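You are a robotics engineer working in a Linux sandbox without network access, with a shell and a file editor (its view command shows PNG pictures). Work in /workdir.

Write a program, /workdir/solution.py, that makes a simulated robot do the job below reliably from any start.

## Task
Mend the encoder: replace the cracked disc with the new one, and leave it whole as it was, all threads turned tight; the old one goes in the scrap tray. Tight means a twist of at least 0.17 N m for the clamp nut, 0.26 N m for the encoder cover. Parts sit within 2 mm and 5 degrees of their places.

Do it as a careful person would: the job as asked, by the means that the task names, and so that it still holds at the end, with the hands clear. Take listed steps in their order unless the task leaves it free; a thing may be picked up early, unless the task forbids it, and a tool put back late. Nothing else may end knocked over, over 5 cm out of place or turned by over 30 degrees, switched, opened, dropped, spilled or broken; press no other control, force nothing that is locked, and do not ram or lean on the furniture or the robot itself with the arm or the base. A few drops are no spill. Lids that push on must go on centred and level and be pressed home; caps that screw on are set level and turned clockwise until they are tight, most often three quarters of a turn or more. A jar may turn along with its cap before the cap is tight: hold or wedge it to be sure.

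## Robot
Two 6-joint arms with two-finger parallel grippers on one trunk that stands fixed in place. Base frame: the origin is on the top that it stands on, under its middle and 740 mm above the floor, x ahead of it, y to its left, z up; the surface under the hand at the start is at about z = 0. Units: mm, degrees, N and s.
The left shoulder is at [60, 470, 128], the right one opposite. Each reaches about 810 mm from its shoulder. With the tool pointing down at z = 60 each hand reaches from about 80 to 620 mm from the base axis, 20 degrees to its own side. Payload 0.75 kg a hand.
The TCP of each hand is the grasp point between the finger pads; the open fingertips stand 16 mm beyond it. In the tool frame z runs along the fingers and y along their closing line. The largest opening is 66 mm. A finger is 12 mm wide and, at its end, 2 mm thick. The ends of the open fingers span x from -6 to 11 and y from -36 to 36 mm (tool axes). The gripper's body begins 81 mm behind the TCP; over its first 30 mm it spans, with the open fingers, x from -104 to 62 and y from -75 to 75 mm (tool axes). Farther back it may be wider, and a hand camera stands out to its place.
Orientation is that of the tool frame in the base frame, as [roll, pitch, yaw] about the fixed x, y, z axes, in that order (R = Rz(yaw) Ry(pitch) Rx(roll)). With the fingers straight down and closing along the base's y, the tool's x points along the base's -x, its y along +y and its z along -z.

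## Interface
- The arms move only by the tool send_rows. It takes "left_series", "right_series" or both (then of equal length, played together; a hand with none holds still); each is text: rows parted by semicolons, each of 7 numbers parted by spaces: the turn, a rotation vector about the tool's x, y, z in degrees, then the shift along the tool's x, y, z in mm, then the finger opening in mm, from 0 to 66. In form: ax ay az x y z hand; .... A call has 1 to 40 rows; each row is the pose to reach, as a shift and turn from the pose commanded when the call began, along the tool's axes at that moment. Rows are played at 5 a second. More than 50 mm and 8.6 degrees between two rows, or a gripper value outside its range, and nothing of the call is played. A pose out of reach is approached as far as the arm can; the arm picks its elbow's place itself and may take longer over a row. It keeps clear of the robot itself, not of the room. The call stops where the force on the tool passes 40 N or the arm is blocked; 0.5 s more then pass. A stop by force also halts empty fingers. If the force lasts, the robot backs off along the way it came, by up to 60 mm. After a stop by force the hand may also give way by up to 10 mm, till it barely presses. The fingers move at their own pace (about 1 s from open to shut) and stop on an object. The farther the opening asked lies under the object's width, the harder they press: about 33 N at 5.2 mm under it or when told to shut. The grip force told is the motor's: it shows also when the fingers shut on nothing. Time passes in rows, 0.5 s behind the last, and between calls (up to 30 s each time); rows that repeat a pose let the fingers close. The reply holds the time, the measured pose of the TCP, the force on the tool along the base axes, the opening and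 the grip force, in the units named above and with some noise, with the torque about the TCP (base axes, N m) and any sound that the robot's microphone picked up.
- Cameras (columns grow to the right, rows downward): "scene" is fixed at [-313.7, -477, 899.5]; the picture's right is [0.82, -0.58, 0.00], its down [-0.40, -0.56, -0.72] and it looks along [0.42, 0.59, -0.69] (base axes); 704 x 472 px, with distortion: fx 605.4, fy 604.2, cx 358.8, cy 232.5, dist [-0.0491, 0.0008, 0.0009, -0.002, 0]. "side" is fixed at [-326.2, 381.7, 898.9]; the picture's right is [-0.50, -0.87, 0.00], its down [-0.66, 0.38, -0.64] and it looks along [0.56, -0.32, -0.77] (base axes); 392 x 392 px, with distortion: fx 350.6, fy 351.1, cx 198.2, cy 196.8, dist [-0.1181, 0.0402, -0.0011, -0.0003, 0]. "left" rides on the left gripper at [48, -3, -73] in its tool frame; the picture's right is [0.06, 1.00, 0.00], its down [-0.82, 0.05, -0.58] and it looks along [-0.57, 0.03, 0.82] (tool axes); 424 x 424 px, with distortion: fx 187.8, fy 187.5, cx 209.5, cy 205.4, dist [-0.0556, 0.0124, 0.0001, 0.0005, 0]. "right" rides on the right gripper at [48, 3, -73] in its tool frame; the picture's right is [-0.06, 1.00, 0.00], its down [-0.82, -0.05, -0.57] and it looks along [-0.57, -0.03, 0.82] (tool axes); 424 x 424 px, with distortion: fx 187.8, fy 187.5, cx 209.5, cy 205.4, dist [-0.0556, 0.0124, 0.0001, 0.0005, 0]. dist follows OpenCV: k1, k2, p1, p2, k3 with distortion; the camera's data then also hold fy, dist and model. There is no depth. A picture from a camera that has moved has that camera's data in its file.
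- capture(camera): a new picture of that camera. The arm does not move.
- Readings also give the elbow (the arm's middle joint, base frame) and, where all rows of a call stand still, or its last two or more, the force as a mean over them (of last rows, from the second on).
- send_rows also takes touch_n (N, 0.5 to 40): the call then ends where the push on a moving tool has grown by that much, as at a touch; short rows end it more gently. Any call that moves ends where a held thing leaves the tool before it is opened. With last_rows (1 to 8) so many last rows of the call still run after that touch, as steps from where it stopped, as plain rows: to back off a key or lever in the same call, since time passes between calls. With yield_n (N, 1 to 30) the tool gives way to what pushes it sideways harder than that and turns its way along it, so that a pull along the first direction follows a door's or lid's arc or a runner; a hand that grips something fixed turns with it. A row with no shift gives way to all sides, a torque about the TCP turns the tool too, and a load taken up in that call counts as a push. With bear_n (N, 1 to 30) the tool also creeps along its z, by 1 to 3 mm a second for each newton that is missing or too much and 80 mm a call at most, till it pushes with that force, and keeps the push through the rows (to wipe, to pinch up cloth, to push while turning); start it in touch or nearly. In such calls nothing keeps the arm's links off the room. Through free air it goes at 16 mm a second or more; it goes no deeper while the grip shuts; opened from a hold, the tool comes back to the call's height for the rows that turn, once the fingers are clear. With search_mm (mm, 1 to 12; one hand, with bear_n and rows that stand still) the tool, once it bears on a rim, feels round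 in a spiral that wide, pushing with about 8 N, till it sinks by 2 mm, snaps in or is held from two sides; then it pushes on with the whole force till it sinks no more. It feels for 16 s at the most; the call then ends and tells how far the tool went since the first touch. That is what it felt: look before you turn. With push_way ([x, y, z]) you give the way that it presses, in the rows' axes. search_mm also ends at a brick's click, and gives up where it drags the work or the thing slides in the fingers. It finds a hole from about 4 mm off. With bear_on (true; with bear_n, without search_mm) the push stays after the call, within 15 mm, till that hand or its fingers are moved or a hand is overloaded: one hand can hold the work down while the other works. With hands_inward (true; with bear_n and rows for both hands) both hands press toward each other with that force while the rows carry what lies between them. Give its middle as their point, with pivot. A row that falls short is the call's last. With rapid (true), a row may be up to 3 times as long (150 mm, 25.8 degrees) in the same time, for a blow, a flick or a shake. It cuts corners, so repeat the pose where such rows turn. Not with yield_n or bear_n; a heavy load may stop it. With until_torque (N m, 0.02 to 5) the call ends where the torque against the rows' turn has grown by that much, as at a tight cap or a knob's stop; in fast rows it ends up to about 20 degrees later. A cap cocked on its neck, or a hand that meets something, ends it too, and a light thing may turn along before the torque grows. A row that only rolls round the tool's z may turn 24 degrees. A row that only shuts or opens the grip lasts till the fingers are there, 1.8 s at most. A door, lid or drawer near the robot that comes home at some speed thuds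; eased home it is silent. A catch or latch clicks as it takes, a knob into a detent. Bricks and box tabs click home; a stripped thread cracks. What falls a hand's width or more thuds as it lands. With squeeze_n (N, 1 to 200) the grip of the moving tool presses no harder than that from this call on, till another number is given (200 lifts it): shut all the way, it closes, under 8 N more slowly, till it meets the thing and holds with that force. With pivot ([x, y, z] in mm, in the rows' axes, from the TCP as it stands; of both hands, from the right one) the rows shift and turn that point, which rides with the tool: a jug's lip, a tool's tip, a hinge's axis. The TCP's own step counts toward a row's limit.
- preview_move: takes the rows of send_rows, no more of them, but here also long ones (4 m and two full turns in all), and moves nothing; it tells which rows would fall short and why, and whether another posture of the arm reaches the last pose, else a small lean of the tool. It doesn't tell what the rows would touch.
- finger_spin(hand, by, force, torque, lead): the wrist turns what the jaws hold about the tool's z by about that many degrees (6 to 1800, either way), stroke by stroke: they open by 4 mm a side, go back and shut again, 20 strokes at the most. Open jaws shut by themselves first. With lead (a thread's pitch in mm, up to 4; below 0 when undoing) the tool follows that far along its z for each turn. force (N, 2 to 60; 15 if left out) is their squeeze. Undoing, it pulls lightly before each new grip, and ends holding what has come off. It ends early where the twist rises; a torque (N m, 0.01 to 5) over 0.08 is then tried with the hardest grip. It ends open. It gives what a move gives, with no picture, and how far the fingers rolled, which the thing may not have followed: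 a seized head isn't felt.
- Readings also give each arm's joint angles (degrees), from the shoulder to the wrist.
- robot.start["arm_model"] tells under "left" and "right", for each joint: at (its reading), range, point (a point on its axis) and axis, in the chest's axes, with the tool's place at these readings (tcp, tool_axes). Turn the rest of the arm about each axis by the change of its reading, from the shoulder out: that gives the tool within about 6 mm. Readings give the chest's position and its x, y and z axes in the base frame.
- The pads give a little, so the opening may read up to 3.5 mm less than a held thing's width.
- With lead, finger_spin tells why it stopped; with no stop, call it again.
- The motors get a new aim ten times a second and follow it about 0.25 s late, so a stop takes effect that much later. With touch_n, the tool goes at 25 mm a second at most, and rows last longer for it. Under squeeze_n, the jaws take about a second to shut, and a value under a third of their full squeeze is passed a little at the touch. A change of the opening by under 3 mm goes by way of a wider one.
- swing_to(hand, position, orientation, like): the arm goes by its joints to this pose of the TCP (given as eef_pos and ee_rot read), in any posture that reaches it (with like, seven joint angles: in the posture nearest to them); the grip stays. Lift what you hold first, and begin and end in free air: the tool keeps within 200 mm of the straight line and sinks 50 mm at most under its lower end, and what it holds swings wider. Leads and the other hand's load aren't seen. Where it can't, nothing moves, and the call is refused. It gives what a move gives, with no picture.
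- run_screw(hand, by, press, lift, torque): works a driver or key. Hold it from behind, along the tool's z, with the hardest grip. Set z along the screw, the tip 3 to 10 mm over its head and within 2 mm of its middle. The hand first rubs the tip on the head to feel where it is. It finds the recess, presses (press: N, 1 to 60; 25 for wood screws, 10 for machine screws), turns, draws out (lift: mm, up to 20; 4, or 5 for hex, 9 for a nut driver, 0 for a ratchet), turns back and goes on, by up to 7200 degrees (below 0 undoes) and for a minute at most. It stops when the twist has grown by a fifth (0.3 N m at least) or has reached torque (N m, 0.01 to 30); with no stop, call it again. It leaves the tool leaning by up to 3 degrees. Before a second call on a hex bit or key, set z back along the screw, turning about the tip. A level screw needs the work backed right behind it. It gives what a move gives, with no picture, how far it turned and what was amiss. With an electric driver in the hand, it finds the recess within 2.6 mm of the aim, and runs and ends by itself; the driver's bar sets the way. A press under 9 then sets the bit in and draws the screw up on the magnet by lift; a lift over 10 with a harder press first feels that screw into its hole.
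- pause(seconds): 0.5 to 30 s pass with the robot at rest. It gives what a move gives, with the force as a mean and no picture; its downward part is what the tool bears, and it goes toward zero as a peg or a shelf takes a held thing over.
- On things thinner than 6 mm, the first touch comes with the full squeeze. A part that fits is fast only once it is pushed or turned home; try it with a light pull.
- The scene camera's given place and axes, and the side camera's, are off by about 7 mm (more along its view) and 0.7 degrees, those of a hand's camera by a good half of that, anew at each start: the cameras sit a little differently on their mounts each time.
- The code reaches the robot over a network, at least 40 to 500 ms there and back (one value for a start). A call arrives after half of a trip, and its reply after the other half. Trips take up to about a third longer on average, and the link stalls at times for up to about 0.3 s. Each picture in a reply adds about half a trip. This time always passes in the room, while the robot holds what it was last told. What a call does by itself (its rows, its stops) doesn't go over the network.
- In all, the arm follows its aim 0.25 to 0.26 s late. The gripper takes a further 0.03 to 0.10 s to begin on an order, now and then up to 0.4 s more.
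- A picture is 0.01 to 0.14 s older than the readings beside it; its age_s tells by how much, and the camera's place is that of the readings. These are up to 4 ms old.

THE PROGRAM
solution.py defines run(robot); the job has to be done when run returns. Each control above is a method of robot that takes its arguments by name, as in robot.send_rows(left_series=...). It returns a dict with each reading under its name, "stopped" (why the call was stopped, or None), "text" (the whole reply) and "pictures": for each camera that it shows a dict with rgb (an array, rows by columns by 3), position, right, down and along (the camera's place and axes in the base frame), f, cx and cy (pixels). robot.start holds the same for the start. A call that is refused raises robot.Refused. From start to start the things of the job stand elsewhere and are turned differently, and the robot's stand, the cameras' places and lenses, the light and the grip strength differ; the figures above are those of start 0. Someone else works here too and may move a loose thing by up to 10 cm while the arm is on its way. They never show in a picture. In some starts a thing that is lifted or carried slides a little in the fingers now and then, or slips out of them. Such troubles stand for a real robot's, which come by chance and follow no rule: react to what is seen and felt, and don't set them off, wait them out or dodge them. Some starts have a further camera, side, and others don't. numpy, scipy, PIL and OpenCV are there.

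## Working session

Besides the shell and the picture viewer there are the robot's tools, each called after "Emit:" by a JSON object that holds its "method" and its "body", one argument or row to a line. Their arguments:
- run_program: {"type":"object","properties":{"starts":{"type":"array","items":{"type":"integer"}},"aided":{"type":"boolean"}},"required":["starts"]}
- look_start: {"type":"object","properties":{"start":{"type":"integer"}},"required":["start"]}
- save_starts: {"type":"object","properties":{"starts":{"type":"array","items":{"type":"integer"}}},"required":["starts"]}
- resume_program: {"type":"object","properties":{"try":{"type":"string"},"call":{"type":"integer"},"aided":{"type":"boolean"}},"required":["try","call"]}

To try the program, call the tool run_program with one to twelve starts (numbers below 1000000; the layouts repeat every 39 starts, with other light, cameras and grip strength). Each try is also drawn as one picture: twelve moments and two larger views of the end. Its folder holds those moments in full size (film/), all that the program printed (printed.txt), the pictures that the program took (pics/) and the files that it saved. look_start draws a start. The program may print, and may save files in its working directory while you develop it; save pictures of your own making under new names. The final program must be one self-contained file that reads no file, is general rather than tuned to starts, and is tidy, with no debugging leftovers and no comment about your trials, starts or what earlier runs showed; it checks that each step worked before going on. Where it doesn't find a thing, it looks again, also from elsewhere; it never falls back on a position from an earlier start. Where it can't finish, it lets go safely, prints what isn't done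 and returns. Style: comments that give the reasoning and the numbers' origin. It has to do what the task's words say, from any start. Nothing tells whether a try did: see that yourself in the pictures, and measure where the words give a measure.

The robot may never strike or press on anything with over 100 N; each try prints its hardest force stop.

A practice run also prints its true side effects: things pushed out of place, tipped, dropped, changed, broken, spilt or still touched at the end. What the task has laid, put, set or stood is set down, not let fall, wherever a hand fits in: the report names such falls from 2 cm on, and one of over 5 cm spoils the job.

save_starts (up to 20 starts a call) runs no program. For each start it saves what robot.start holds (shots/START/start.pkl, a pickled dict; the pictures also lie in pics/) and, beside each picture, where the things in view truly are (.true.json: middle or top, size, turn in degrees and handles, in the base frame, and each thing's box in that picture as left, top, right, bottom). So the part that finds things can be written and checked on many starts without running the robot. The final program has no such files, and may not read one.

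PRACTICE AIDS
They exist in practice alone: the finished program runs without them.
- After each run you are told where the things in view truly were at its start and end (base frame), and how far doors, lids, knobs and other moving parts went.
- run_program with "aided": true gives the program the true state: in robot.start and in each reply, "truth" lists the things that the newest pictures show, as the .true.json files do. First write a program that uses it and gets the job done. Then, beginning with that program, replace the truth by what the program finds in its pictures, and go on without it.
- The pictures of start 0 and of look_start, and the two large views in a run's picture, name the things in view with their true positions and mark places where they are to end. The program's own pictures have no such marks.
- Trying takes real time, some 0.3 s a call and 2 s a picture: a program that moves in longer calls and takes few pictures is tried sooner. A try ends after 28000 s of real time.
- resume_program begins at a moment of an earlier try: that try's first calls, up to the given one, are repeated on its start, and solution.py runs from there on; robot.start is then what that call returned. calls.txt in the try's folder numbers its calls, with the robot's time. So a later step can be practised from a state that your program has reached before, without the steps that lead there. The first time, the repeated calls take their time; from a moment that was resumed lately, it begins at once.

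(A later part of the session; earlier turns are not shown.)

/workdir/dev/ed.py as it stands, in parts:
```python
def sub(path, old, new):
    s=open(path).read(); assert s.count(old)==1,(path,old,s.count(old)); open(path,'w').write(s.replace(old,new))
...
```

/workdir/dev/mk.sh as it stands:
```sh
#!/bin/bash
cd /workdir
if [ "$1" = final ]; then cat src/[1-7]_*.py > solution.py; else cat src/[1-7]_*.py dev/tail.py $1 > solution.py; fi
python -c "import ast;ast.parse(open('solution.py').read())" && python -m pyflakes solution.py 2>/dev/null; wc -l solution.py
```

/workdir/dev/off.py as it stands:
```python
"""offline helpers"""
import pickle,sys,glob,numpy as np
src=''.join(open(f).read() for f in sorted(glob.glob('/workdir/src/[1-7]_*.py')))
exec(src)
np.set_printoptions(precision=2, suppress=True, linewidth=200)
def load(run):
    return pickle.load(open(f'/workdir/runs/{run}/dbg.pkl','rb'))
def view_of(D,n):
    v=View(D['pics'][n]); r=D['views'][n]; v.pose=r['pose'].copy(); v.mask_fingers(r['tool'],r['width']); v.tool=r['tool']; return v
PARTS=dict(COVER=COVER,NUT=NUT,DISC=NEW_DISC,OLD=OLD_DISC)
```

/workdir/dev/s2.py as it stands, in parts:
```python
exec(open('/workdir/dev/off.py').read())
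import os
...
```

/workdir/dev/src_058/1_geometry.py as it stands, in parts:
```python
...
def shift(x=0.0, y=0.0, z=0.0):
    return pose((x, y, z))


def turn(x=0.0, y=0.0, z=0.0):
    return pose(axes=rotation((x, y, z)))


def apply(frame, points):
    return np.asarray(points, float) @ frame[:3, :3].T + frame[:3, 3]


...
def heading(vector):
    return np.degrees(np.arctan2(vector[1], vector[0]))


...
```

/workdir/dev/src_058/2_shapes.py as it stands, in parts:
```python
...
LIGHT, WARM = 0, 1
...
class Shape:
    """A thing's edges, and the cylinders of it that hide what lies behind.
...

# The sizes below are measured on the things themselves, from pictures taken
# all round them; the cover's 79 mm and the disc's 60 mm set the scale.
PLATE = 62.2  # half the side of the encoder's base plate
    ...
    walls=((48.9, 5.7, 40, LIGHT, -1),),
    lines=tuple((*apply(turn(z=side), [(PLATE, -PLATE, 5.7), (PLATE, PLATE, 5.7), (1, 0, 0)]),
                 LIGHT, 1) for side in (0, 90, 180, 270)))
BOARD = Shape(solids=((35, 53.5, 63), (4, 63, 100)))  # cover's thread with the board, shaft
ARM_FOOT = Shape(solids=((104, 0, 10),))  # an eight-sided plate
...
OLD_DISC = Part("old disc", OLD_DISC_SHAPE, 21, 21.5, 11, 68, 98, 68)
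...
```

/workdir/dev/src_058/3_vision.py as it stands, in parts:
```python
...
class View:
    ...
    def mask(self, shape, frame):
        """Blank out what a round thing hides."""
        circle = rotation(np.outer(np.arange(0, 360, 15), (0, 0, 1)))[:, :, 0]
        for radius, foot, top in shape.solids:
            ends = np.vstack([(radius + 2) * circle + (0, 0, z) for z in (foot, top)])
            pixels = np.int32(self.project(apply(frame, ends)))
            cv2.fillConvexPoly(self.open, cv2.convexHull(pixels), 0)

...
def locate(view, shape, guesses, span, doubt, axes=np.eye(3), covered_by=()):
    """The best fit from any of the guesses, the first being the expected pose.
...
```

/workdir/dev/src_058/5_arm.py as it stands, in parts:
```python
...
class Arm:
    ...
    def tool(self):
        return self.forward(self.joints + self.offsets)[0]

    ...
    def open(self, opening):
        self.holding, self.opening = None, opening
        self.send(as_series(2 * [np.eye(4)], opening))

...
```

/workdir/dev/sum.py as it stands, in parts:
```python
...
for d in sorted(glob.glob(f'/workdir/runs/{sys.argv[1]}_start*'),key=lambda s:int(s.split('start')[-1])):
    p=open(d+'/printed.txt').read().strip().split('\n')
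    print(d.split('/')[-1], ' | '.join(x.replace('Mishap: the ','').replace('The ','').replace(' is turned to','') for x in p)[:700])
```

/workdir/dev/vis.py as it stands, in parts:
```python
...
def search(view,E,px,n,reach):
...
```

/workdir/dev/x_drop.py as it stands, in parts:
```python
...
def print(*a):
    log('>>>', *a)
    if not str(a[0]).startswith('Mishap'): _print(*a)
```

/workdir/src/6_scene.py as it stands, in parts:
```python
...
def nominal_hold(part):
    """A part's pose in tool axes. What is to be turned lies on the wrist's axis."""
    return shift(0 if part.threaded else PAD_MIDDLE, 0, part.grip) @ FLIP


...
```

View /tmp/m.png

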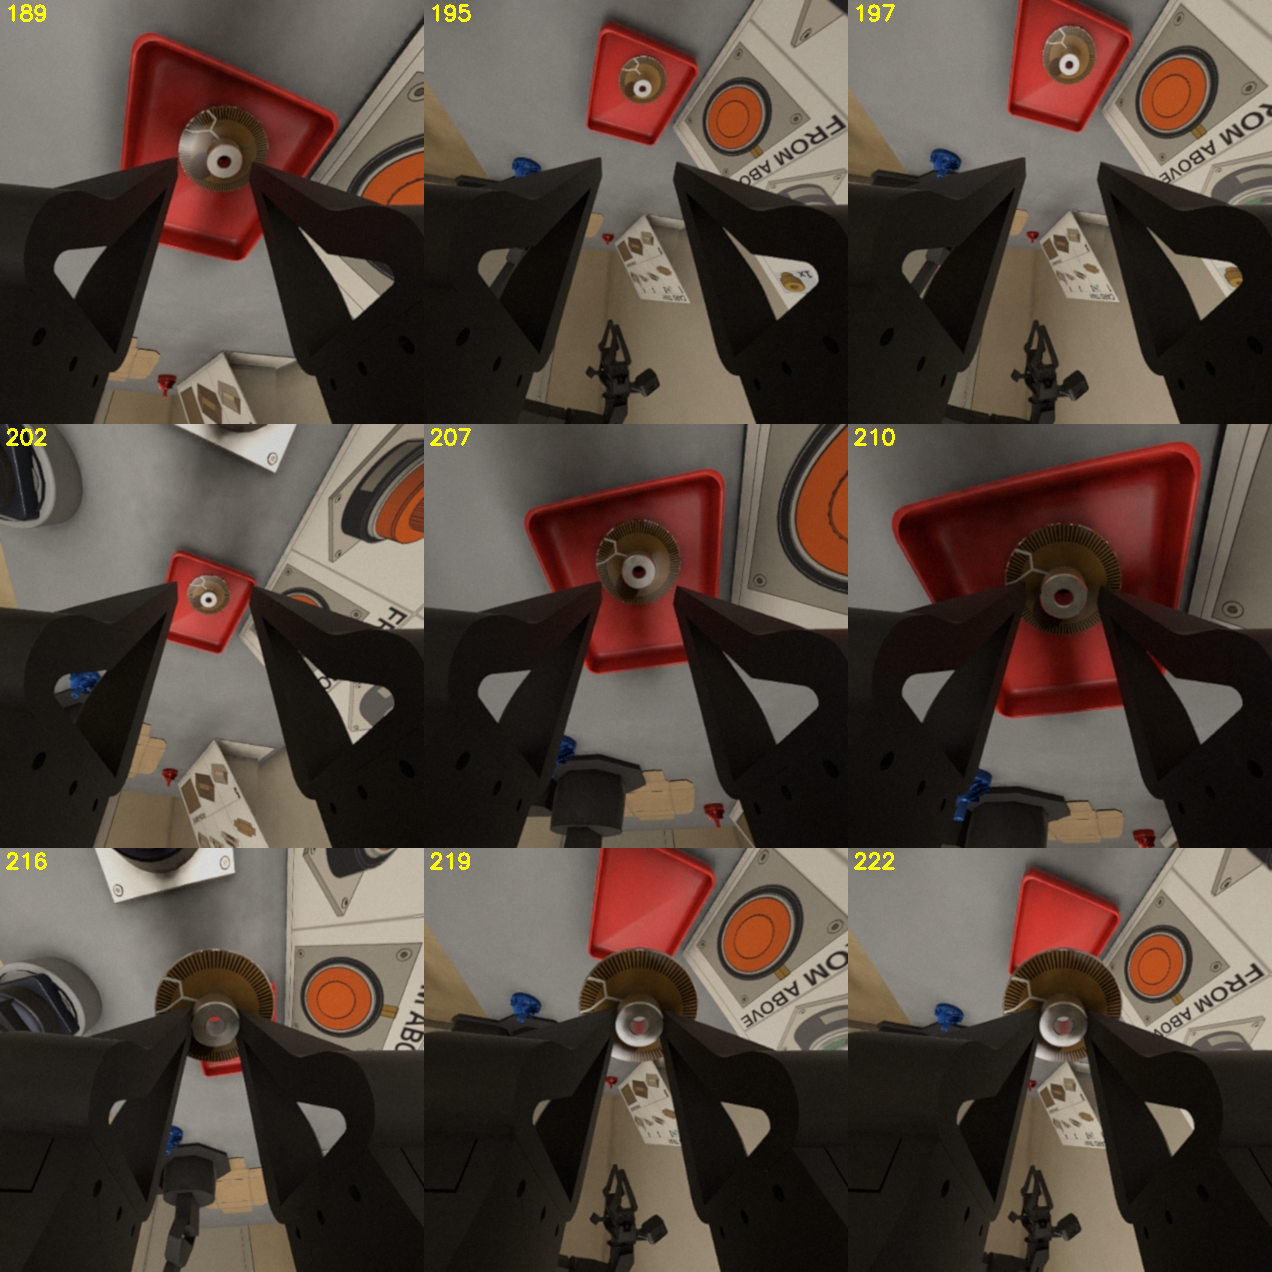

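```bash
cd /workdir; dev/mk.sh
```

```text
1816 solution.py
```

Emit:
{"method": "run_program", "body": {
  "starts": [504,502]
}}

```text
start 504: the program ran to its end; ended at 639 s after 380 calls; force stops 0; side effects: none; picture: runs/059_start504/film.png
truly, at the start (base frame, mm): new disc middle [70.0, 215.0, 8.0], turned 147.0 degrees; encoder cover middle [175.0, 140.0, 82.0], turned -90.0 degrees; encoder scrap top [215.0, -90.0, 4.0], turned -90.0 degrees; leaflet middle [383.0, 89.0, 133.0], turned -90.0 degrees; card tray left back ear middle [234.0, -558.0, 2.0], turned to 0.0 degrees (shut 90.0, open 0.0); disc carrier middle [145.0, 340.0, 11.0], turned -90.0 degrees; card tray left inner wall middle [145.0, -488.0, 2.0], turned to 0.0 degrees (shut 90.0, open 0.0); leaflet middle [474.0, -680.0, 133.0], turned -90.0 degrees; card tray left wall top middle [145.0, -520.0, 2.0], turned to 0.0 degrees (shut 90.0, open 0.0); card tray left outer wall middle [145.0, -552.0, 2.0], turned to 0.0 degrees (shut 90.0, open 0.0); card tray back wall middle [236.0, -680.0, 2.0], turned to 0.0 degrees (shut 90.0, open 0.0); card tray middle [145.0, -680.0, 2.0], turned -90.0 degrees; blue impeller middle [50.0, -320.0, 23.0], turned -79.0 degrees; red impeller middle [320.0, -770.0, 23.0], turned -90.0 degrees
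truly, at the end (base frame, mm): new disc middle [175.0, 140.0, 76.0], turned -150.0 degrees; encoder cover middle [175.0, 140.0, 82.0], turned 28.0 degrees; cracked disc middle [210.0, -75.0, 12.0], turned -94.0 degrees; encoder scrap top [215.0, -90.0, 4.0], turned -90.0 degrees; disc carrier middle [145.0, 340.0, 11.0], turned -90.0 degrees; card tray left back ear middle [234.0, -558.0, 2.0], turned to 0.0 degrees (shut 90.0, open 0.0); card tray left inner wall middle [145.0, -488.0, 2.0], turned to 0.0 degrees (shut 90.0, open 0.0); leaflet middle [474.0, -680.0, 133.0], turned -90.0 degrees; card tray left wall top middle [145.0, -520.0, 2.0], turned to 0.0 degrees (shut 90.0, open 0.0); card tray left outer wall middle [145.0, -552.0, 2.0], turned to 0.0 degrees (shut 90.0, open 0.0); leaflet middle [383.0, 89.0, 133.0], turned -90.0 degrees; card tray back wall middle [236.0, -680.0, 2.0], turned to 0.0 degrees (shut 90.0, open 0.0); card tray middle [145.0, -680.0, 2.0], turned -90.0 degrees; blue impeller middle [50.0, -320.0, 23.0], turned -79.0 degrees; red impeller middle [320.0, -770.0, 23.0], turned -90.0 degrees
truly, parts that move: card tray left back ear turns from 90 (shut) to 0 (open) degrees: 0 at the start, 0 to 0 on the way, 0 at the end; card tray left inner wall turns from 90 (shut) to 0 (open) degrees: 0 at the start, 0 to 0 on the way, 0 at the end; card tray left wall top turns from 90 (shut) to 0 (open) degrees: 0 at the start, 0 to 0 on the way, 0 at the end; card tray left outer wall turns from 90 (shut) to 0 (open) degrees: 0 at the start, 0 to 0 on the way, 0 at the end; card tray back wall turns from 90 (shut) to 0 (open) degrees: 0 at the start, 0 to 0 on the way, 0 at the end
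Mishap: the new disc is no longer where it was.
The clamp nut is turned to 0.26 N m.
The cover is turned to 0.44 N m.
Done.
calls 380 pics 80 time 638.9 cpu 31

start 502: the program ran to its end; ended at 750 s after 391 calls; force stops 0; side effects: none; picture: runs/059_start502/film.png
truly, at the start (base frame, mm): new disc middle [181.0, 391.0, 8.0], turned -8.0 degrees; encoder cover middle [125.0, 140.0, 82.0], turned -90.0 degrees; encoder scrap top [165.0, -90.0, 4.0], turned -90.0 degrees; leaflet middle [390.0, 184.0, 133.0], turned -81.0 degrees; leaflet middle [424.0, -680.0, 133.0], turned -90.0 degrees; card tray left back ear middle [184.0, -558.0, 2.0], turned to 0.0 degrees (shut 90.0, open 0.0); disc carrier middle [95.0, 340.0, 11.0], turned -90.0 degrees; card tray left outer wall middle [95.0, -552.0, 2.0], turned to 0.0 degrees (shut 90.0, open 0.0); card tray back wall middle [186.0, -680.0, 2.0], turned to 0.0 degrees (shut 90.0, open 0.0); red impeller middle [270.0, -770.0, 23.0], turned -90.0 degrees; card tray middle [95.0, -680.0, 2.0], turned -90.0 degrees; card tray left front ear middle [6.0, -558.0, 2.0], turned to 0.0 degrees (shut 90.0, open 0.0)
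truly, at the end (base frame, mm): new disc middle [125.0, 140.0, 76.0], turned -56.0 degrees; encoder cover middle [125.0, 140.0, 82.0], turned 28.0 degrees; cracked disc middle [166.0, -80.0, 12.0], turned -89.0 degrees; encoder scrap top [165.0, -90.0, 4.0], turned -90.0 degrees; disc carrier middle [95.0, 340.0, 11.0], turned -90.0 degrees; leaflet middle [390.0, 184.0, 133.0], turned -81.0 degrees; leaflet middle [424.0, -680.0, 133.0], turned -90.0 degrees; card tray left back ear middle [184.0, -558.0, 2.0], turned to 0.0 degrees (shut 90.0, open 0.0); card tray left outer wall middle [95.0, -552.0, 2.0], turned to 0.0 degrees (shut 90.0, open 0.0); card tray back wall middle [186.0, -680.0, 2.0], turned to 0.0 degrees (shut 90.0, open 0.0); red impeller middle [270.0, -770.0, 23.0], turned -90.0 degrees; card tray middle [95.0, -680.0, 2.0], turned -90.0 degrees; card tray left front ear middle [6.0, -558.0, 2.0], turned to 0.0 degrees (shut 90.0, open 0.0)
truly, parts that move: card tray left back ear turns from 90 (shut) to 0 (open) degrees: 0 at the start, 0 to 0 on the way, 0 at the end; card tray left outer wall turns from 90 (shut) to 0 (open) degrees: 0 at the start, 0 to 0 on the way, 0 at the end; card tray back wall turns from 90 (shut) to 0 (open) degrees: 0 at the start, 0 to 0 on the way, 0 at the end; card tray left front ear turns from 90 (shut) to 0 (open) degrees: 0 at the start, 0 to 0 on the way, 0 at the end
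The clamp nut is turned to 0.27 N m.
The cover is turned to 0.46 N m.
Done.
calls 391 pics 85 time 749.4 cpu 36
```

```bash
cd /workdir; cat runs/058_start504/pics/195_left.json | head -c 900; echo; grep -n "tray\|offsets" runs/059_start504/log.txt | cut -c1-220; sed -n '/=== scrap/,/=== fetch new/p' runs/059_start504/log.txt | grep -v "^c[0-9]" | cut -c1-200 | tail -22
```

```text
{"position": [171.4, 63.2, 237.9], "right": [0.9602, 0.2754, 0.0464], "down": [0.0795, -0.4289, 0.8999], "along": [0.2676, -0.8604, -0.4338], "f": 187.8, "cx": 209.5, "cy": 205.4, "fy": 187.5, "dist": [-0.0556, 0.0124, 0.0001, 0.0005, 0], "model": "radial", "age_s": 0.122}
31:   offsets [-0.    0.02 -0.31  3.82 -0.35  1.1 ] stand [168.34 133.03  -1.82] leaflet (array([282.  ,  76.  ,  -1.82]), np.float64(-1.0)) tray [204. -98.] carrier [142. 334.] lying {'new disc': array([ 64.26, 211.02, 
220:   tray [204. -82.]
241:   tray [ 206. -106.]
      height old disc 67.28 True
   fit p31 see_encoder HOUS m=0.88 at [169.18 132.51  -0.43] d [ 0.1  -0.02  0.79] rot [-0.03 -0.16  0.28] tilt 0.2
   fit p31 measure_height OLD m=0.48 at [169.14 132.12  65.9 ] d [-0.01  0.05 -0.95] rot [-0.08 -0.12 -0.  ] tilt 0.3
      height old disc 66.33 True
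      move miss [-0.02  0.27 -0.17] tilt 0.13 within 1.2
=== lift old disc [ 3.   0.  21.5] (call 136)
      move miss [-0.46  0.07  0.65] tilt 0.21 within 6.0
      in hand p32 old disc True [ 4.81  0.06 20.99] [-0.09  0.94  0.  ] 0.74 0.59 0.74 0.45 0.49 0.28 0.31 0.25 0.16 0.55 0.33 0.49 0.28 0.49
      move miss [-2.6   0.47 -1.87] tilt 0.31 within 6.0
      move miss [-1.41 -0.7  -1.73] tilt 0.21 within 6.0
   tray [204. -82.]
=== set_down old disc [202.89 -77.74   2.18] 0 (call 143)
      move miss [-2.36  0.44  0.71] tilt 0.62 within 6.0
      move miss [-1.87 -0.37 -3.38] tilt 0.69 within 6.0
      move miss [-1.13 -0.17 -2.41] tilt 0.04 within 6.0
      in hand p34 old disc True [ 5.54  0.04 20.79] [ 0.55  0.02 -0.  ] 0.60 0.44 0.46 0.33 0.44 0.28 0.39 0.31 0.31 0.60 0.33 0.47 0.28 0.37
   fit p35 fit_lying OLD m=0.76 at [199.39 -83.77  -0.11] d [-5.83 -1.82 -2.29] rot [0.93 1.2  0.  ] tilt 1.5
      others [(0.76, 1, array([199., -84.]))]
      move miss [ 2.2   0.55 -4.73] tilt 0.37 within 6.0
      move miss [1.57 3.3  1.02] tilt 0.57 within 6.0
   tray [ 206. -106.]
=== fetch new disc (call 157)
```

```bash
cd /workdir; for r in runs/05[4-5]_start*/log.txt runs/059*/log.txt; do echo $r $(grep "   tray" $r | tr -d '\n') $(sed -n '/=== scrap/,/=== fetch new/p' $r | grep "fit_lying OLD" | tail -1 | sed 's/.* at //; s/ d .*//') $(grep -o "stand \[[^]]*\]" $r); done
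```

```text
runs/054_start300/log.txt tray [164. -80.] tray [166. -94.] [160.49 -85.74 1.2 ] stand [125.34 138.29 -1.46]
runs/054_start301/log.txt tray [212. -82.] tray [ 214. -100.] [213.15 -80.67 -1.43] stand [174.06 134.78 -2.22]
runs/054_start302/log.txt tray [208. -84.] tray [ 210. -102.] [207.51 -81.6 -0.37] stand [172.06 135.05 -1.64]
runs/054_start303/log.txt tray [202. -88.] tray [ 204. -108.] [200.52 -82.69 1.62] stand [164.25 133.65 -0.08]
runs/054_start304/log.txt tray [208. -86.] tray [ 210. -108.] [206.44 -79.12 0.51] stand [170.25 133.97 -0.97]
runs/054_start305/log.txt tray [172. -78.] tray [174. -94.] [173.04 -79.02 -0.14] stand [128.1 139.73 -1.6 ]
runs/054_start306/log.txt tray [218. -74.] tray [222. -96.] [214.28 -79.12 -2.3 ] stand [176.48 139.72 -3.08]
runs/054_start307/log.txt tray [174. -74.] tray [174. -94.] [175.3 -78.9 1.77] stand [129.34 141.61 -0.32]
runs/054_start308/log.txt tray [216. -74.] tray [218. -92.] [214.34 -82.27 -0.12] stand [171.18 139.43 -2.04]
runs/054_start309/log.txt tray [204. -88.] tray [ 206. -110.] [201.87 -80.38 -0.12] stand [167.59 131.96 -1.4 ]
runs/054_start310/log.txt tray [234. -72.] tray [236. -92.] [235.15 -72.63 1.27] stand [190.58 142.86 -1.68]
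runs/054_start311/log.txt tray [210. -84.] tray [ 212. -104.] [209.16 -79.02 -1.58] stand [168.79 135.17 -2.4 ]
runs/055_start312/log.txt tray [212. -84.] tray [ 214. -106.] [211.84 -79.35 0.08] stand [173.48 134.88 -1.24]
runs/055_start313/log.txt tray [212. -78.] tray [214. -98.] [211.76 -78.36 2.82] stand [171.05 139.81 -0.23]
runs/055_start314/log.txt tray [214. -82.] tray [ 216. -100.] [213.85 -79.43 -0.35] stand [172.95 137.58 -1.63]
runs/055_start315/log.txt tray [208. -78.] tray [210. -94.] [208.05 -79.97 -1.16] stand [165.49 139.81 -3.3 ]
runs/055_start316/log.txt tray [222. -74.] tray [224. -90.] [223.39 -73.86 0.79] stand [180.27 145.1 -1.1 ]
runs/055_start317/log.txt tray [208. -82.] tray [210. -98.] [199.95 -81.33 0.5 ] stand [168.63 138.98 -1.83]
runs/055_start318/log.txt tray [226. -82.] tray [ 228. -106.] [223.89 -75.21 0.01] stand [185. 137.03 -1.16]
runs/055_start319/log.txt tray [240. -20.] tray [244. -38.] [241.54 -24.12 -0.65] stand [192.99 197.08 -2.15]
runs/055_start320/log.txt tray [170. -76.] tray [172. -98.] [170.03 -79.74 0.85] stand [131.32 138.42 -1.67]
runs/055_start321/log.txt tray [220. -82.] tray [ 224. -106.] [212.89 -79.51 1.6 ] stand [180.08 136.79 -0.11]
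runs/055_start322/log.txt tray [206. -82.] tray [ 206. -104.] [204.17 -77.66 -1.46] stand [169.09 135.85 -2.26]
runs/055_start323/log.txt tray [210. -82.] tray [ 212. -106.] [209.46 -75.53 1.13] stand [172.13 138.1 -0.27]
runs/059_start502/log.txt tray [174. -74.] tray [176. -90.] [174.47 -75.94 -0.69] stand [130.3 142.26 -2.22]
runs/059_start504/log.txt tray [204. -82.] tray [ 206. -106.] [199.39 -83.77 -0.11] stand [168.34 133.03 -1.82]
```

```bash
cd /workdir; python - <<'E'
import json,glob
for f in glob.glob('shots/*/pics/*true.json')[:400]:
    d=json.load(open(f)); d=d['things'] if isinstance(d,dict) else d
    x=[t for t in d if 'scrap' in t['name']]
    if len(x)>1: print(f,x); break
E
python dev/show.py 059_start504 33 34 35 36 055_start319 33 34 35 36 -c 4 -z 1 -n
```

```text
shots/3/pics/000_side.true.json [{'name': 'encoder scrap', 'top': [215.0, -90.0, 4.0], 'size': [124.0, 104.0], 'yaw': -90.0}, {'name': 'scrap tray', 'centre': [215.0, -90.0, 12.0], 'size': [130.0, 110.0, 24.0], 'yaw': -90.0, 'tilt': 0, 'foot_top_z': [0.0, 24.0], 'box': [200, 196, 251, 236]}]
```

View /tmp/m.png

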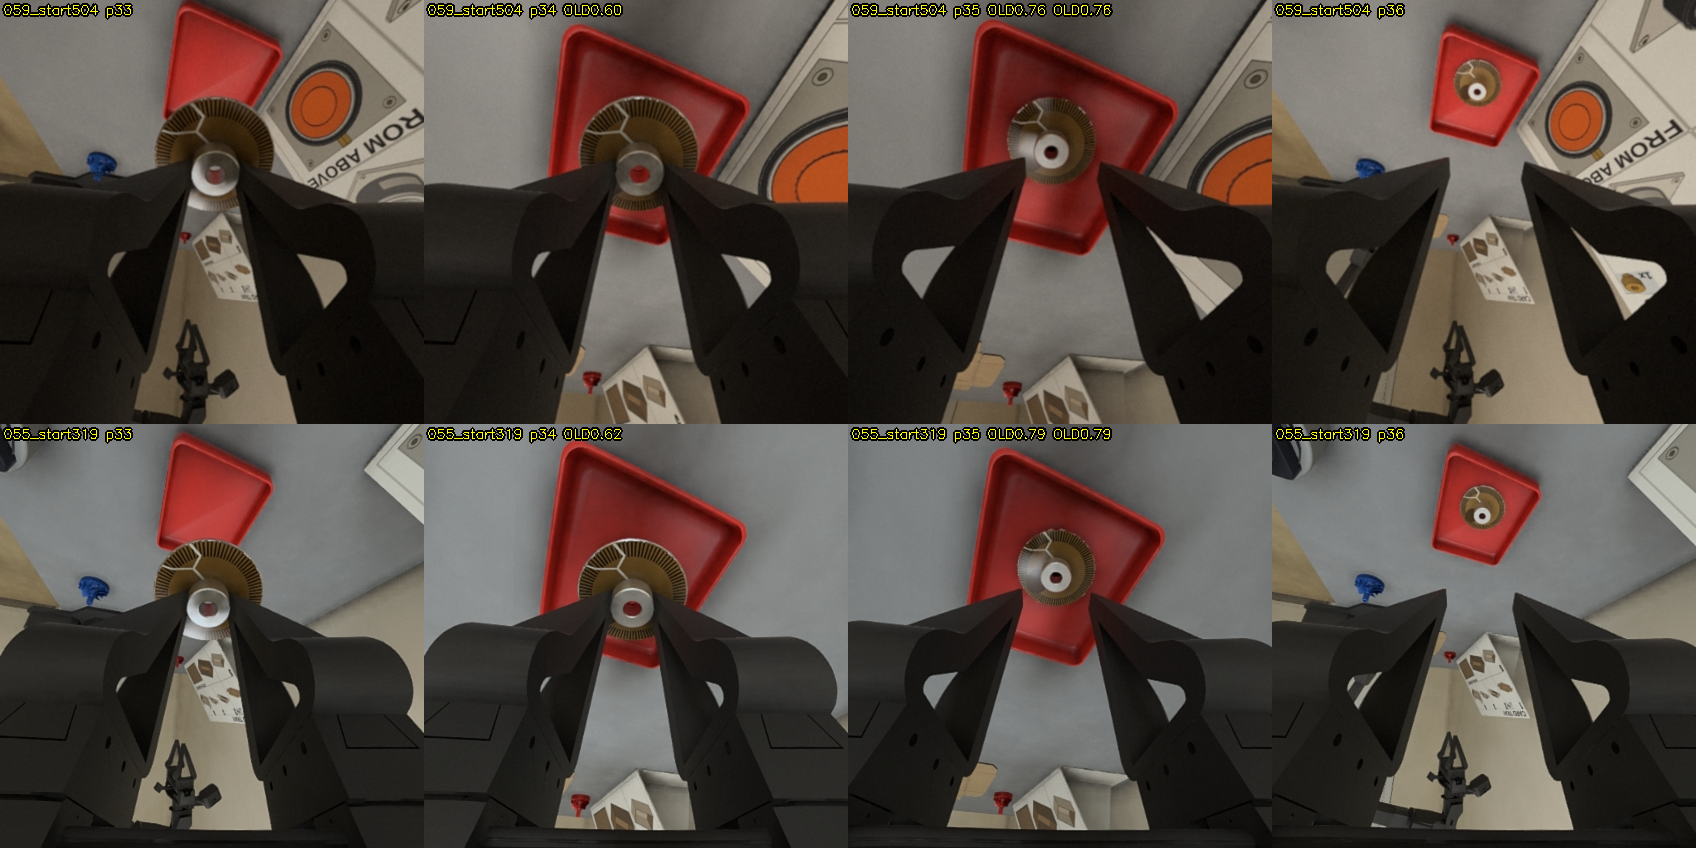

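```bash
cd /workdir; cat > /tmp/t.py <<'E'
exec(open('/workdir/dev/off.py').read())
import re,time
def box_lines(a,b,z,layer,corner=0):
    return tuple((*apply(turn(z=side), [(x, corner-y, z), (x, y-corner, z), (1, 0, 0)]), layer, 1)
                for side,x,y in ((0,a,b),(90,b,a),(180,a,b),(270,b,a)))
TRAY=Shape(lines=box_lines(65,55,23,WARM,10))
for r in sorted(glob.glob('/workdir/runs/05[459]_start*/log.txt')):
    run=r.split('/')[-2]; D=load(run); L=open(r).read()
    seg=L[L.index('=== scrap'):L.index('=== fetch new')]
    p=int(re.findall(r'fit p(\d+) fit_lying OLD',seg)[-1])
    trays=[np.array(x.split(),float) for x in re.findall(r'   tray \[([^]]*)\]',seg)]
    stand=np.array(re.search(r'stand \[([^]]*)\]',L).group(1).split(),float)
    disc=[f for f in D['fits'] if f['pic']==p and f['name']=='OLD'][0]['frame']
    truth=open(r.replace('log.txt','printed.txt')).read()
    out=[]
    t=time.time()
    for n in (p-2,p-1,p,p+1):
        v=view_of(D,n)
        if n<p: v.mask(OLD_DISC.shape, v.tool@shift(2,0,0)@nominal_hold(OLD_DISC))
        g=[shift(*trays[0],stand[2])@turn(z=a) for a in range(0,180,15)]
        f,m=locate(v,TRAY,g,(24,24,4),(30,30,4,1,1,90))
        out.append(f"{m:.2f} {f[:3,3]-stand-(40,-230,0)} {heading(f[:,0]):.0f}")
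        if n==p: rel=(inv(f)@disc)[:3,3]
    print(run,' | '.join(out),'disc in tray',rel,f'{time.time()-t:.1f}s')
E
python /tmp/t.py
```

```text
054_start300 1.00 [-1.41  7.15  1.07] 90 | 1.00 [-1.74  0.52  0.98] 90 | 1.00 [-1.83  0.4   1.01] 90 | 0.89 [-1.33  3.19  1.29] 90 disc in tray [5.57 3.04 1.62] 1.8s
054_start301 0.96 [-1.99  6.27 -0.35] 89 | 1.00 [-2.27  1.23 -0.89] 90 | 1.00 [-2.12  1.19 -0.99] 90 | 0.97 [-1.73  2.31 -0.05] 90 disc in tray [13.38 -1.1   1.71] 1.6s
054_start302 0.99 [-3.43  6.53  0.82] 89 | 1.00 [-3.03  0.7  -0.03] 89 | 1.00 [-2.93  0.48  0.12] 89 | 0.92 [-3.8   2.3   1.33] 89 disc in tray [12.85  1.8   1.12] 2.0s
054_start303 0.97 [-3.22  4.73  1.41] 89 | 1.00 [-3.37 -0.72  0.67] 89 | 1.00 [-3.13 -0.83  0.73] 89 | 0.96 [-3.37  0.42  1.9 ] 89 disc in tray [14.48  0.81  0.98] 1.6s
054_start304 0.99 [-1.52  6.05  0.18] 89 | 1.00 [-1.47  0.99  0.02] 90 | 1.00 [-1.46  1.03 -0.27] 89 | 0.99 [-1.59  1.7   0.57] 90 disc in tray [15.86  2.5   1.73] 1.5s
054_start305 1.00 [3.62 8.   1.02] 91 | 1.00 [ 3.78  1.4  -0.1 ] 91 | 1.00 [ 3.8   1.35 -0.01] 91 | 0.95 [3.86 3.73 1.29] 91 disc in tray [ 9.89 -1.3   1.4 ] 2.6s
054_start306 0.99 [2.84 7.32 0.86] 91 | 1.00 [ 4.07  2.06 -0.64] 91 | 1.00 [ 3.89  2.24 -0.37] 91 | 0.93 [2.93 3.21 1.14] 91 disc in tray [9.03 5.95 1.13] 2.7s
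054_start307 0.99 [3.32 7.46 1.77] 91 | 1.00 [3.74 1.12 0.17] 91 | 1.00 [3.87 0.92 0.52] 91 | 0.92 [3.57 3.14 1.93] 91 disc in tray [ 8.54 -2.25  1.52] 2.5s
054_start308 0.98 [4.71 7.29 0.52] 91 | 1.00 [4.2  2.05 0.09] 91 | 1.00 [4.46 2.14 0.31] 91 | 0.76 [4.57 2.65 0.48] 91 disc in tray [6.19 1.19 1.59] 3.1s
054_start309 0.99 [-4.65  5.99  1.6 ] 89 | 1.00 [-4.15  0.34 -0.06] 89 | 1.00 [-4.46 -0.3  -0.15] 89 | 0.95 [-4.42  1.49  1.93] 89 disc in tray [17.93  1.66  1.32] 1.8s
054_start310 0.98 [3.02 7.14 0.65] 91 | 1.00 [3.99 1.2  1.56] 91 | 1.00 [3.93 0.83 1.32] 91 | 0.93 [3.29 3.88 1.36] 91 disc in tray [13.67 -0.85  1.58] 1.9s
054_start311 0.99 [0.71 8.15 0.85] 90 | 1.00 [ 1.47  2.22 -0.62] 90 | 1.00 [ 1.56  2.16 -0.4 ] 90 | 1.00 [0.73 2.97 1.36] 90 disc in tray [13.64  1.2   1.2 ] 1.9s
055_start312 0.99 [-2.29  6.09  1.63] 89 | 1.00 [-2.05  0.25  0.22] 89 | 1.00 [-1.84  0.36  0.07] 89 | 0.92 [-2.42  1.56  1.51] 89 disc in tray [15.41 -0.01  1.2 ] 1.9s
055_start313 0.98 [1.07 5.15 1.24] 91 | 1.00 [1.89 0.48 0.74] 91 | 1.00 [1.78 0.09 0.73] 90 | 0.81 [1.18 1.89 1.65] 91 disc in tray [11.75  0.98  2.31] 2.0s
055_start314 0.97 [0.12 5.96 0.43] 90 | 1.00 [ 0.29  0.86 -0.8 ] 90 | 1.00 [ 0.02  0.55 -0.76] 90 | 0.93 [0.23 1.35 1.02] 90 disc in tray [12.45 -0.85  2.01] 2.1s
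055_start315 0.99 [ 2.04  6.86 -0.46] 91 | 1.00 [ 3.07  2.25 -0.22] 91 | 1.00 [ 2.88  2.21 -0.33] 91 | 0.77 [ 2.53  1.76 -0.06] 91 disc in tray [8.02 0.18 2.46] 1.7s
055_start316 0.99 [1.98 7.07 0.82] 91 | 1.00 [2.33 0.56 1.1 ] 91 | 1.00 [ 2.5  -0.11  1.11] 91 | 0.99 [2.21 2.17 1.18] 91 disc in tray [11.14 -0.76  0.73] 1.7s
055_start317 0.99 [-1.32  6.59  1.07] 90 | 1.00 [-1.56  0.61  0.89] 90 | 1.00 [-1.35  0.52  1.06] 90 | 0.89 [-1.32  1.96  1.32] 90 disc in tray [9.16 7.33 1.24] 1.8s
055_start318 0.99 [-0.66  7.06  1.59] 90 | 1.00 [1.26 0.84 0.01] 90 | 1.00 [0.89 0.41 0.03] 90 | 0.90 [-0.64  2.2   1.73] 90 disc in tray [17.37  1.9   1.04] 1.6s
055_start319 0.99 [6.36 8.21 1.65] 92 | 1.00 [ 6.97  1.87 -0.22] 92 | 1.00 [ 7.72  0.06 -0.05] 92 | 0.79 [7.78 2.76 1.93] 92 disc in tray [ 8.71 -1.11  1.54] 1.8s
055_start320 0.99 [-0.86  6.37  1.62] 90 | 1.00 [-0.76  0.55  0.51] 90 | 1.00 [-1.02  0.02  0.54] 90 | 0.95 [-0.61  1.59  1.98] 90 disc in tray [11.83  0.26  1.93] 2.4s
055_start321 0.98 [0.51 4.93 1.08] 90 | 1.00 [ 0.95 -0.04  0.11] 90 | 1.00 [ 1.01 -0.69  0.12] 90 | 0.93 [0.73 0.6  1.42] 90 disc in tray [14.44  8.1   1.6 ] 1.6s
055_start322 0.99 [-4.45  6.08  0.65] 89 | 1.00 [-4.19  0.44  0.5 ] 89 | 1.00 [-3.96  0.36  0.07] 89 | 0.96 [-4.61  2.24  1.14] 89 disc in tray [16.12  1.21  0.69] 1.9s
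055_start323 0.96 [-2.03  4.88  0.02] 90 | 1.00 [-2.81 -0.21  0.7 ] 90 | 1.00 [-2.68 -0.17  0.66] 90 | 0.97 [-1.99  0.61  0.82] 90 disc in tray [16.55  0.08  0.77] 1.7s
059_start502 0.99 [ 3.18  7.57 -0.37] 91 | 1.00 [3.47 2.31 0.06] 91 | 1.00 [3.39 2.02 0.02] 91 | 0.96 [3.03 3.35 0.28] 91 disc in tray [ 9.77 -0.95  1.46] 2.2s
059_start504 0.98 [-4.7   4.94  1.88] 89 | 1.00 [-4.57 -0.68  0.4 ] 89 | 1.00 [-4.69 -0.77  0.4 ] 89 | 1.00 [-4.94  0.9   2.14] 89 disc in tray [13.87  4.57  1.24] 2.5s
```

```bash
cd /workdir; cat dev/ed.py; python - <<'E'
exec(open('dev/ed.py').read())
sub(h,'''# The sizes below are measured''','''def rectangle(x, y, z, layer, corner=0):
    """The sides of a level rectangle that reaches to +-x and +-y, less its rounded corners."""
    return tuple((*apply(turn(z=side), [(a, corner - b, z), (a, b - corner, z), (1, 0, 0)]), layer, 1)
                 for side, a, b in ((0, x, y), (90, y, x), (180, x, y), (270, y, x)))


# The sizes below are measured''')
sub(h,'''    lines=tuple((*apply(turn(z=side), [(PLATE, -PLATE, 5.7), (PLATE, PLATE, 5.7), (1, 0, 0)]),
                 LIGHT, 1) for side in (0, 90, 180, 270)))
''','''    lines=rectangle(PLATE, PLATE, 5.7, LIGHT))
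TRAY = Shape(lines=rectangle(65, 55, 23, WARM, corner=10))  # its rim
''')
E
grep -n "tray" src/*.py | cut -c1-150; awk 'length>100' src/*.py
```

```text
def sub(path, old, new):
    s=open(path).read(); assert s.count(old)==1,(path,old,s.count(old)); open(path,'w').write(s.replace(old,new))
def between(path, a, b, new):
    s=open(path).read(); i=s.index(a); j=s.index(b,i); open(path,'w').write(s[:i]+new+s[j:])
g='src/1_geometry.py'; h='src/2_shapes.py'; v='src/3_vision.py'; t='src/4_table.py'; a='src/5_arm.py'; c='src/6_scene.py'; j='src/7_job.py'
src/1_geometry.py:4:the scrap tray, the new one onto the shaft, and nut and cover are screwed tight.
src/3_vision.py:147:            astray = np.r_[(expected[:3, 3] - frame[:3, 3]) @ axes,
src/3_vision.py:150:                                     slope.T @ (weight * miss) + hold * astray)
src/3_vision.py:168:    """The tray. Orange, brass and brown have more green than blue."""
src/6_scene.py:46:        self.leaflet = self.tray = self.carrier = self.bare = None
src/6_scene.py:97:        self.tray = find_colour(views, is_red, self.table + 14, 62)
src/6_scene.py:253:    def find_tray(self):
src/6_scene.py:254:        """Look at the tray past the old disc, until it shows where it is expected."""
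src/6_scene.py:257:                if self.tray is not None:
src/6_scene.py:258:                    yield self.tray
src/6_scene.py:261:                if self.tray is not None:
src/6_scene.py:262:                    yield self.tray
src/6_scene.py:271:            self.tray = find_colour([view], is_red, self.table + 14, 62)
src/6_scene.py:272:            if self.tray is not None and norm(self.tray - place) < 25:
src/6_scene.py:274:        raise Trouble("the scrap tray is not to be seen")
src/6_scene.py:300:        if self.tray is not None and but is not OLD_DISC:
src/6_scene.py:301:            things.append((self.tray, 82, 24))
src/7_job.py:356:        scene.find_tray()
src/7_job.py:358:        # of the tray's middle. Beyond that, the tool leans out to reach.
src/7_job.py:359:        out = scene.tray - arm.base
src/7_job.py:360:        place = scene.tray - unit(out) * np.clip(norm(out) - TRAY_REACH, 0, 15)
src/7_job.py:368:            raise Trouble("the hand can't get into the tray")
src/7_job.py:370:        # The tray is loose too. Within 35 mm of its middle, the disc is inside the rim.
src/7_job.py:371:        scene.find_tray()
src/7_job.py:372:        if norm(scene.lying[part][:2, 3] - scene.tray) > 35:
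src/7_job.py:373:            raise Trouble(f"the {part.name} isn't in the tray")
    return tuple((*apply(turn(z=side), [(a, corner - b, z), (a, b - corner, z), (1, 0, 0)]), layer, 1)
```

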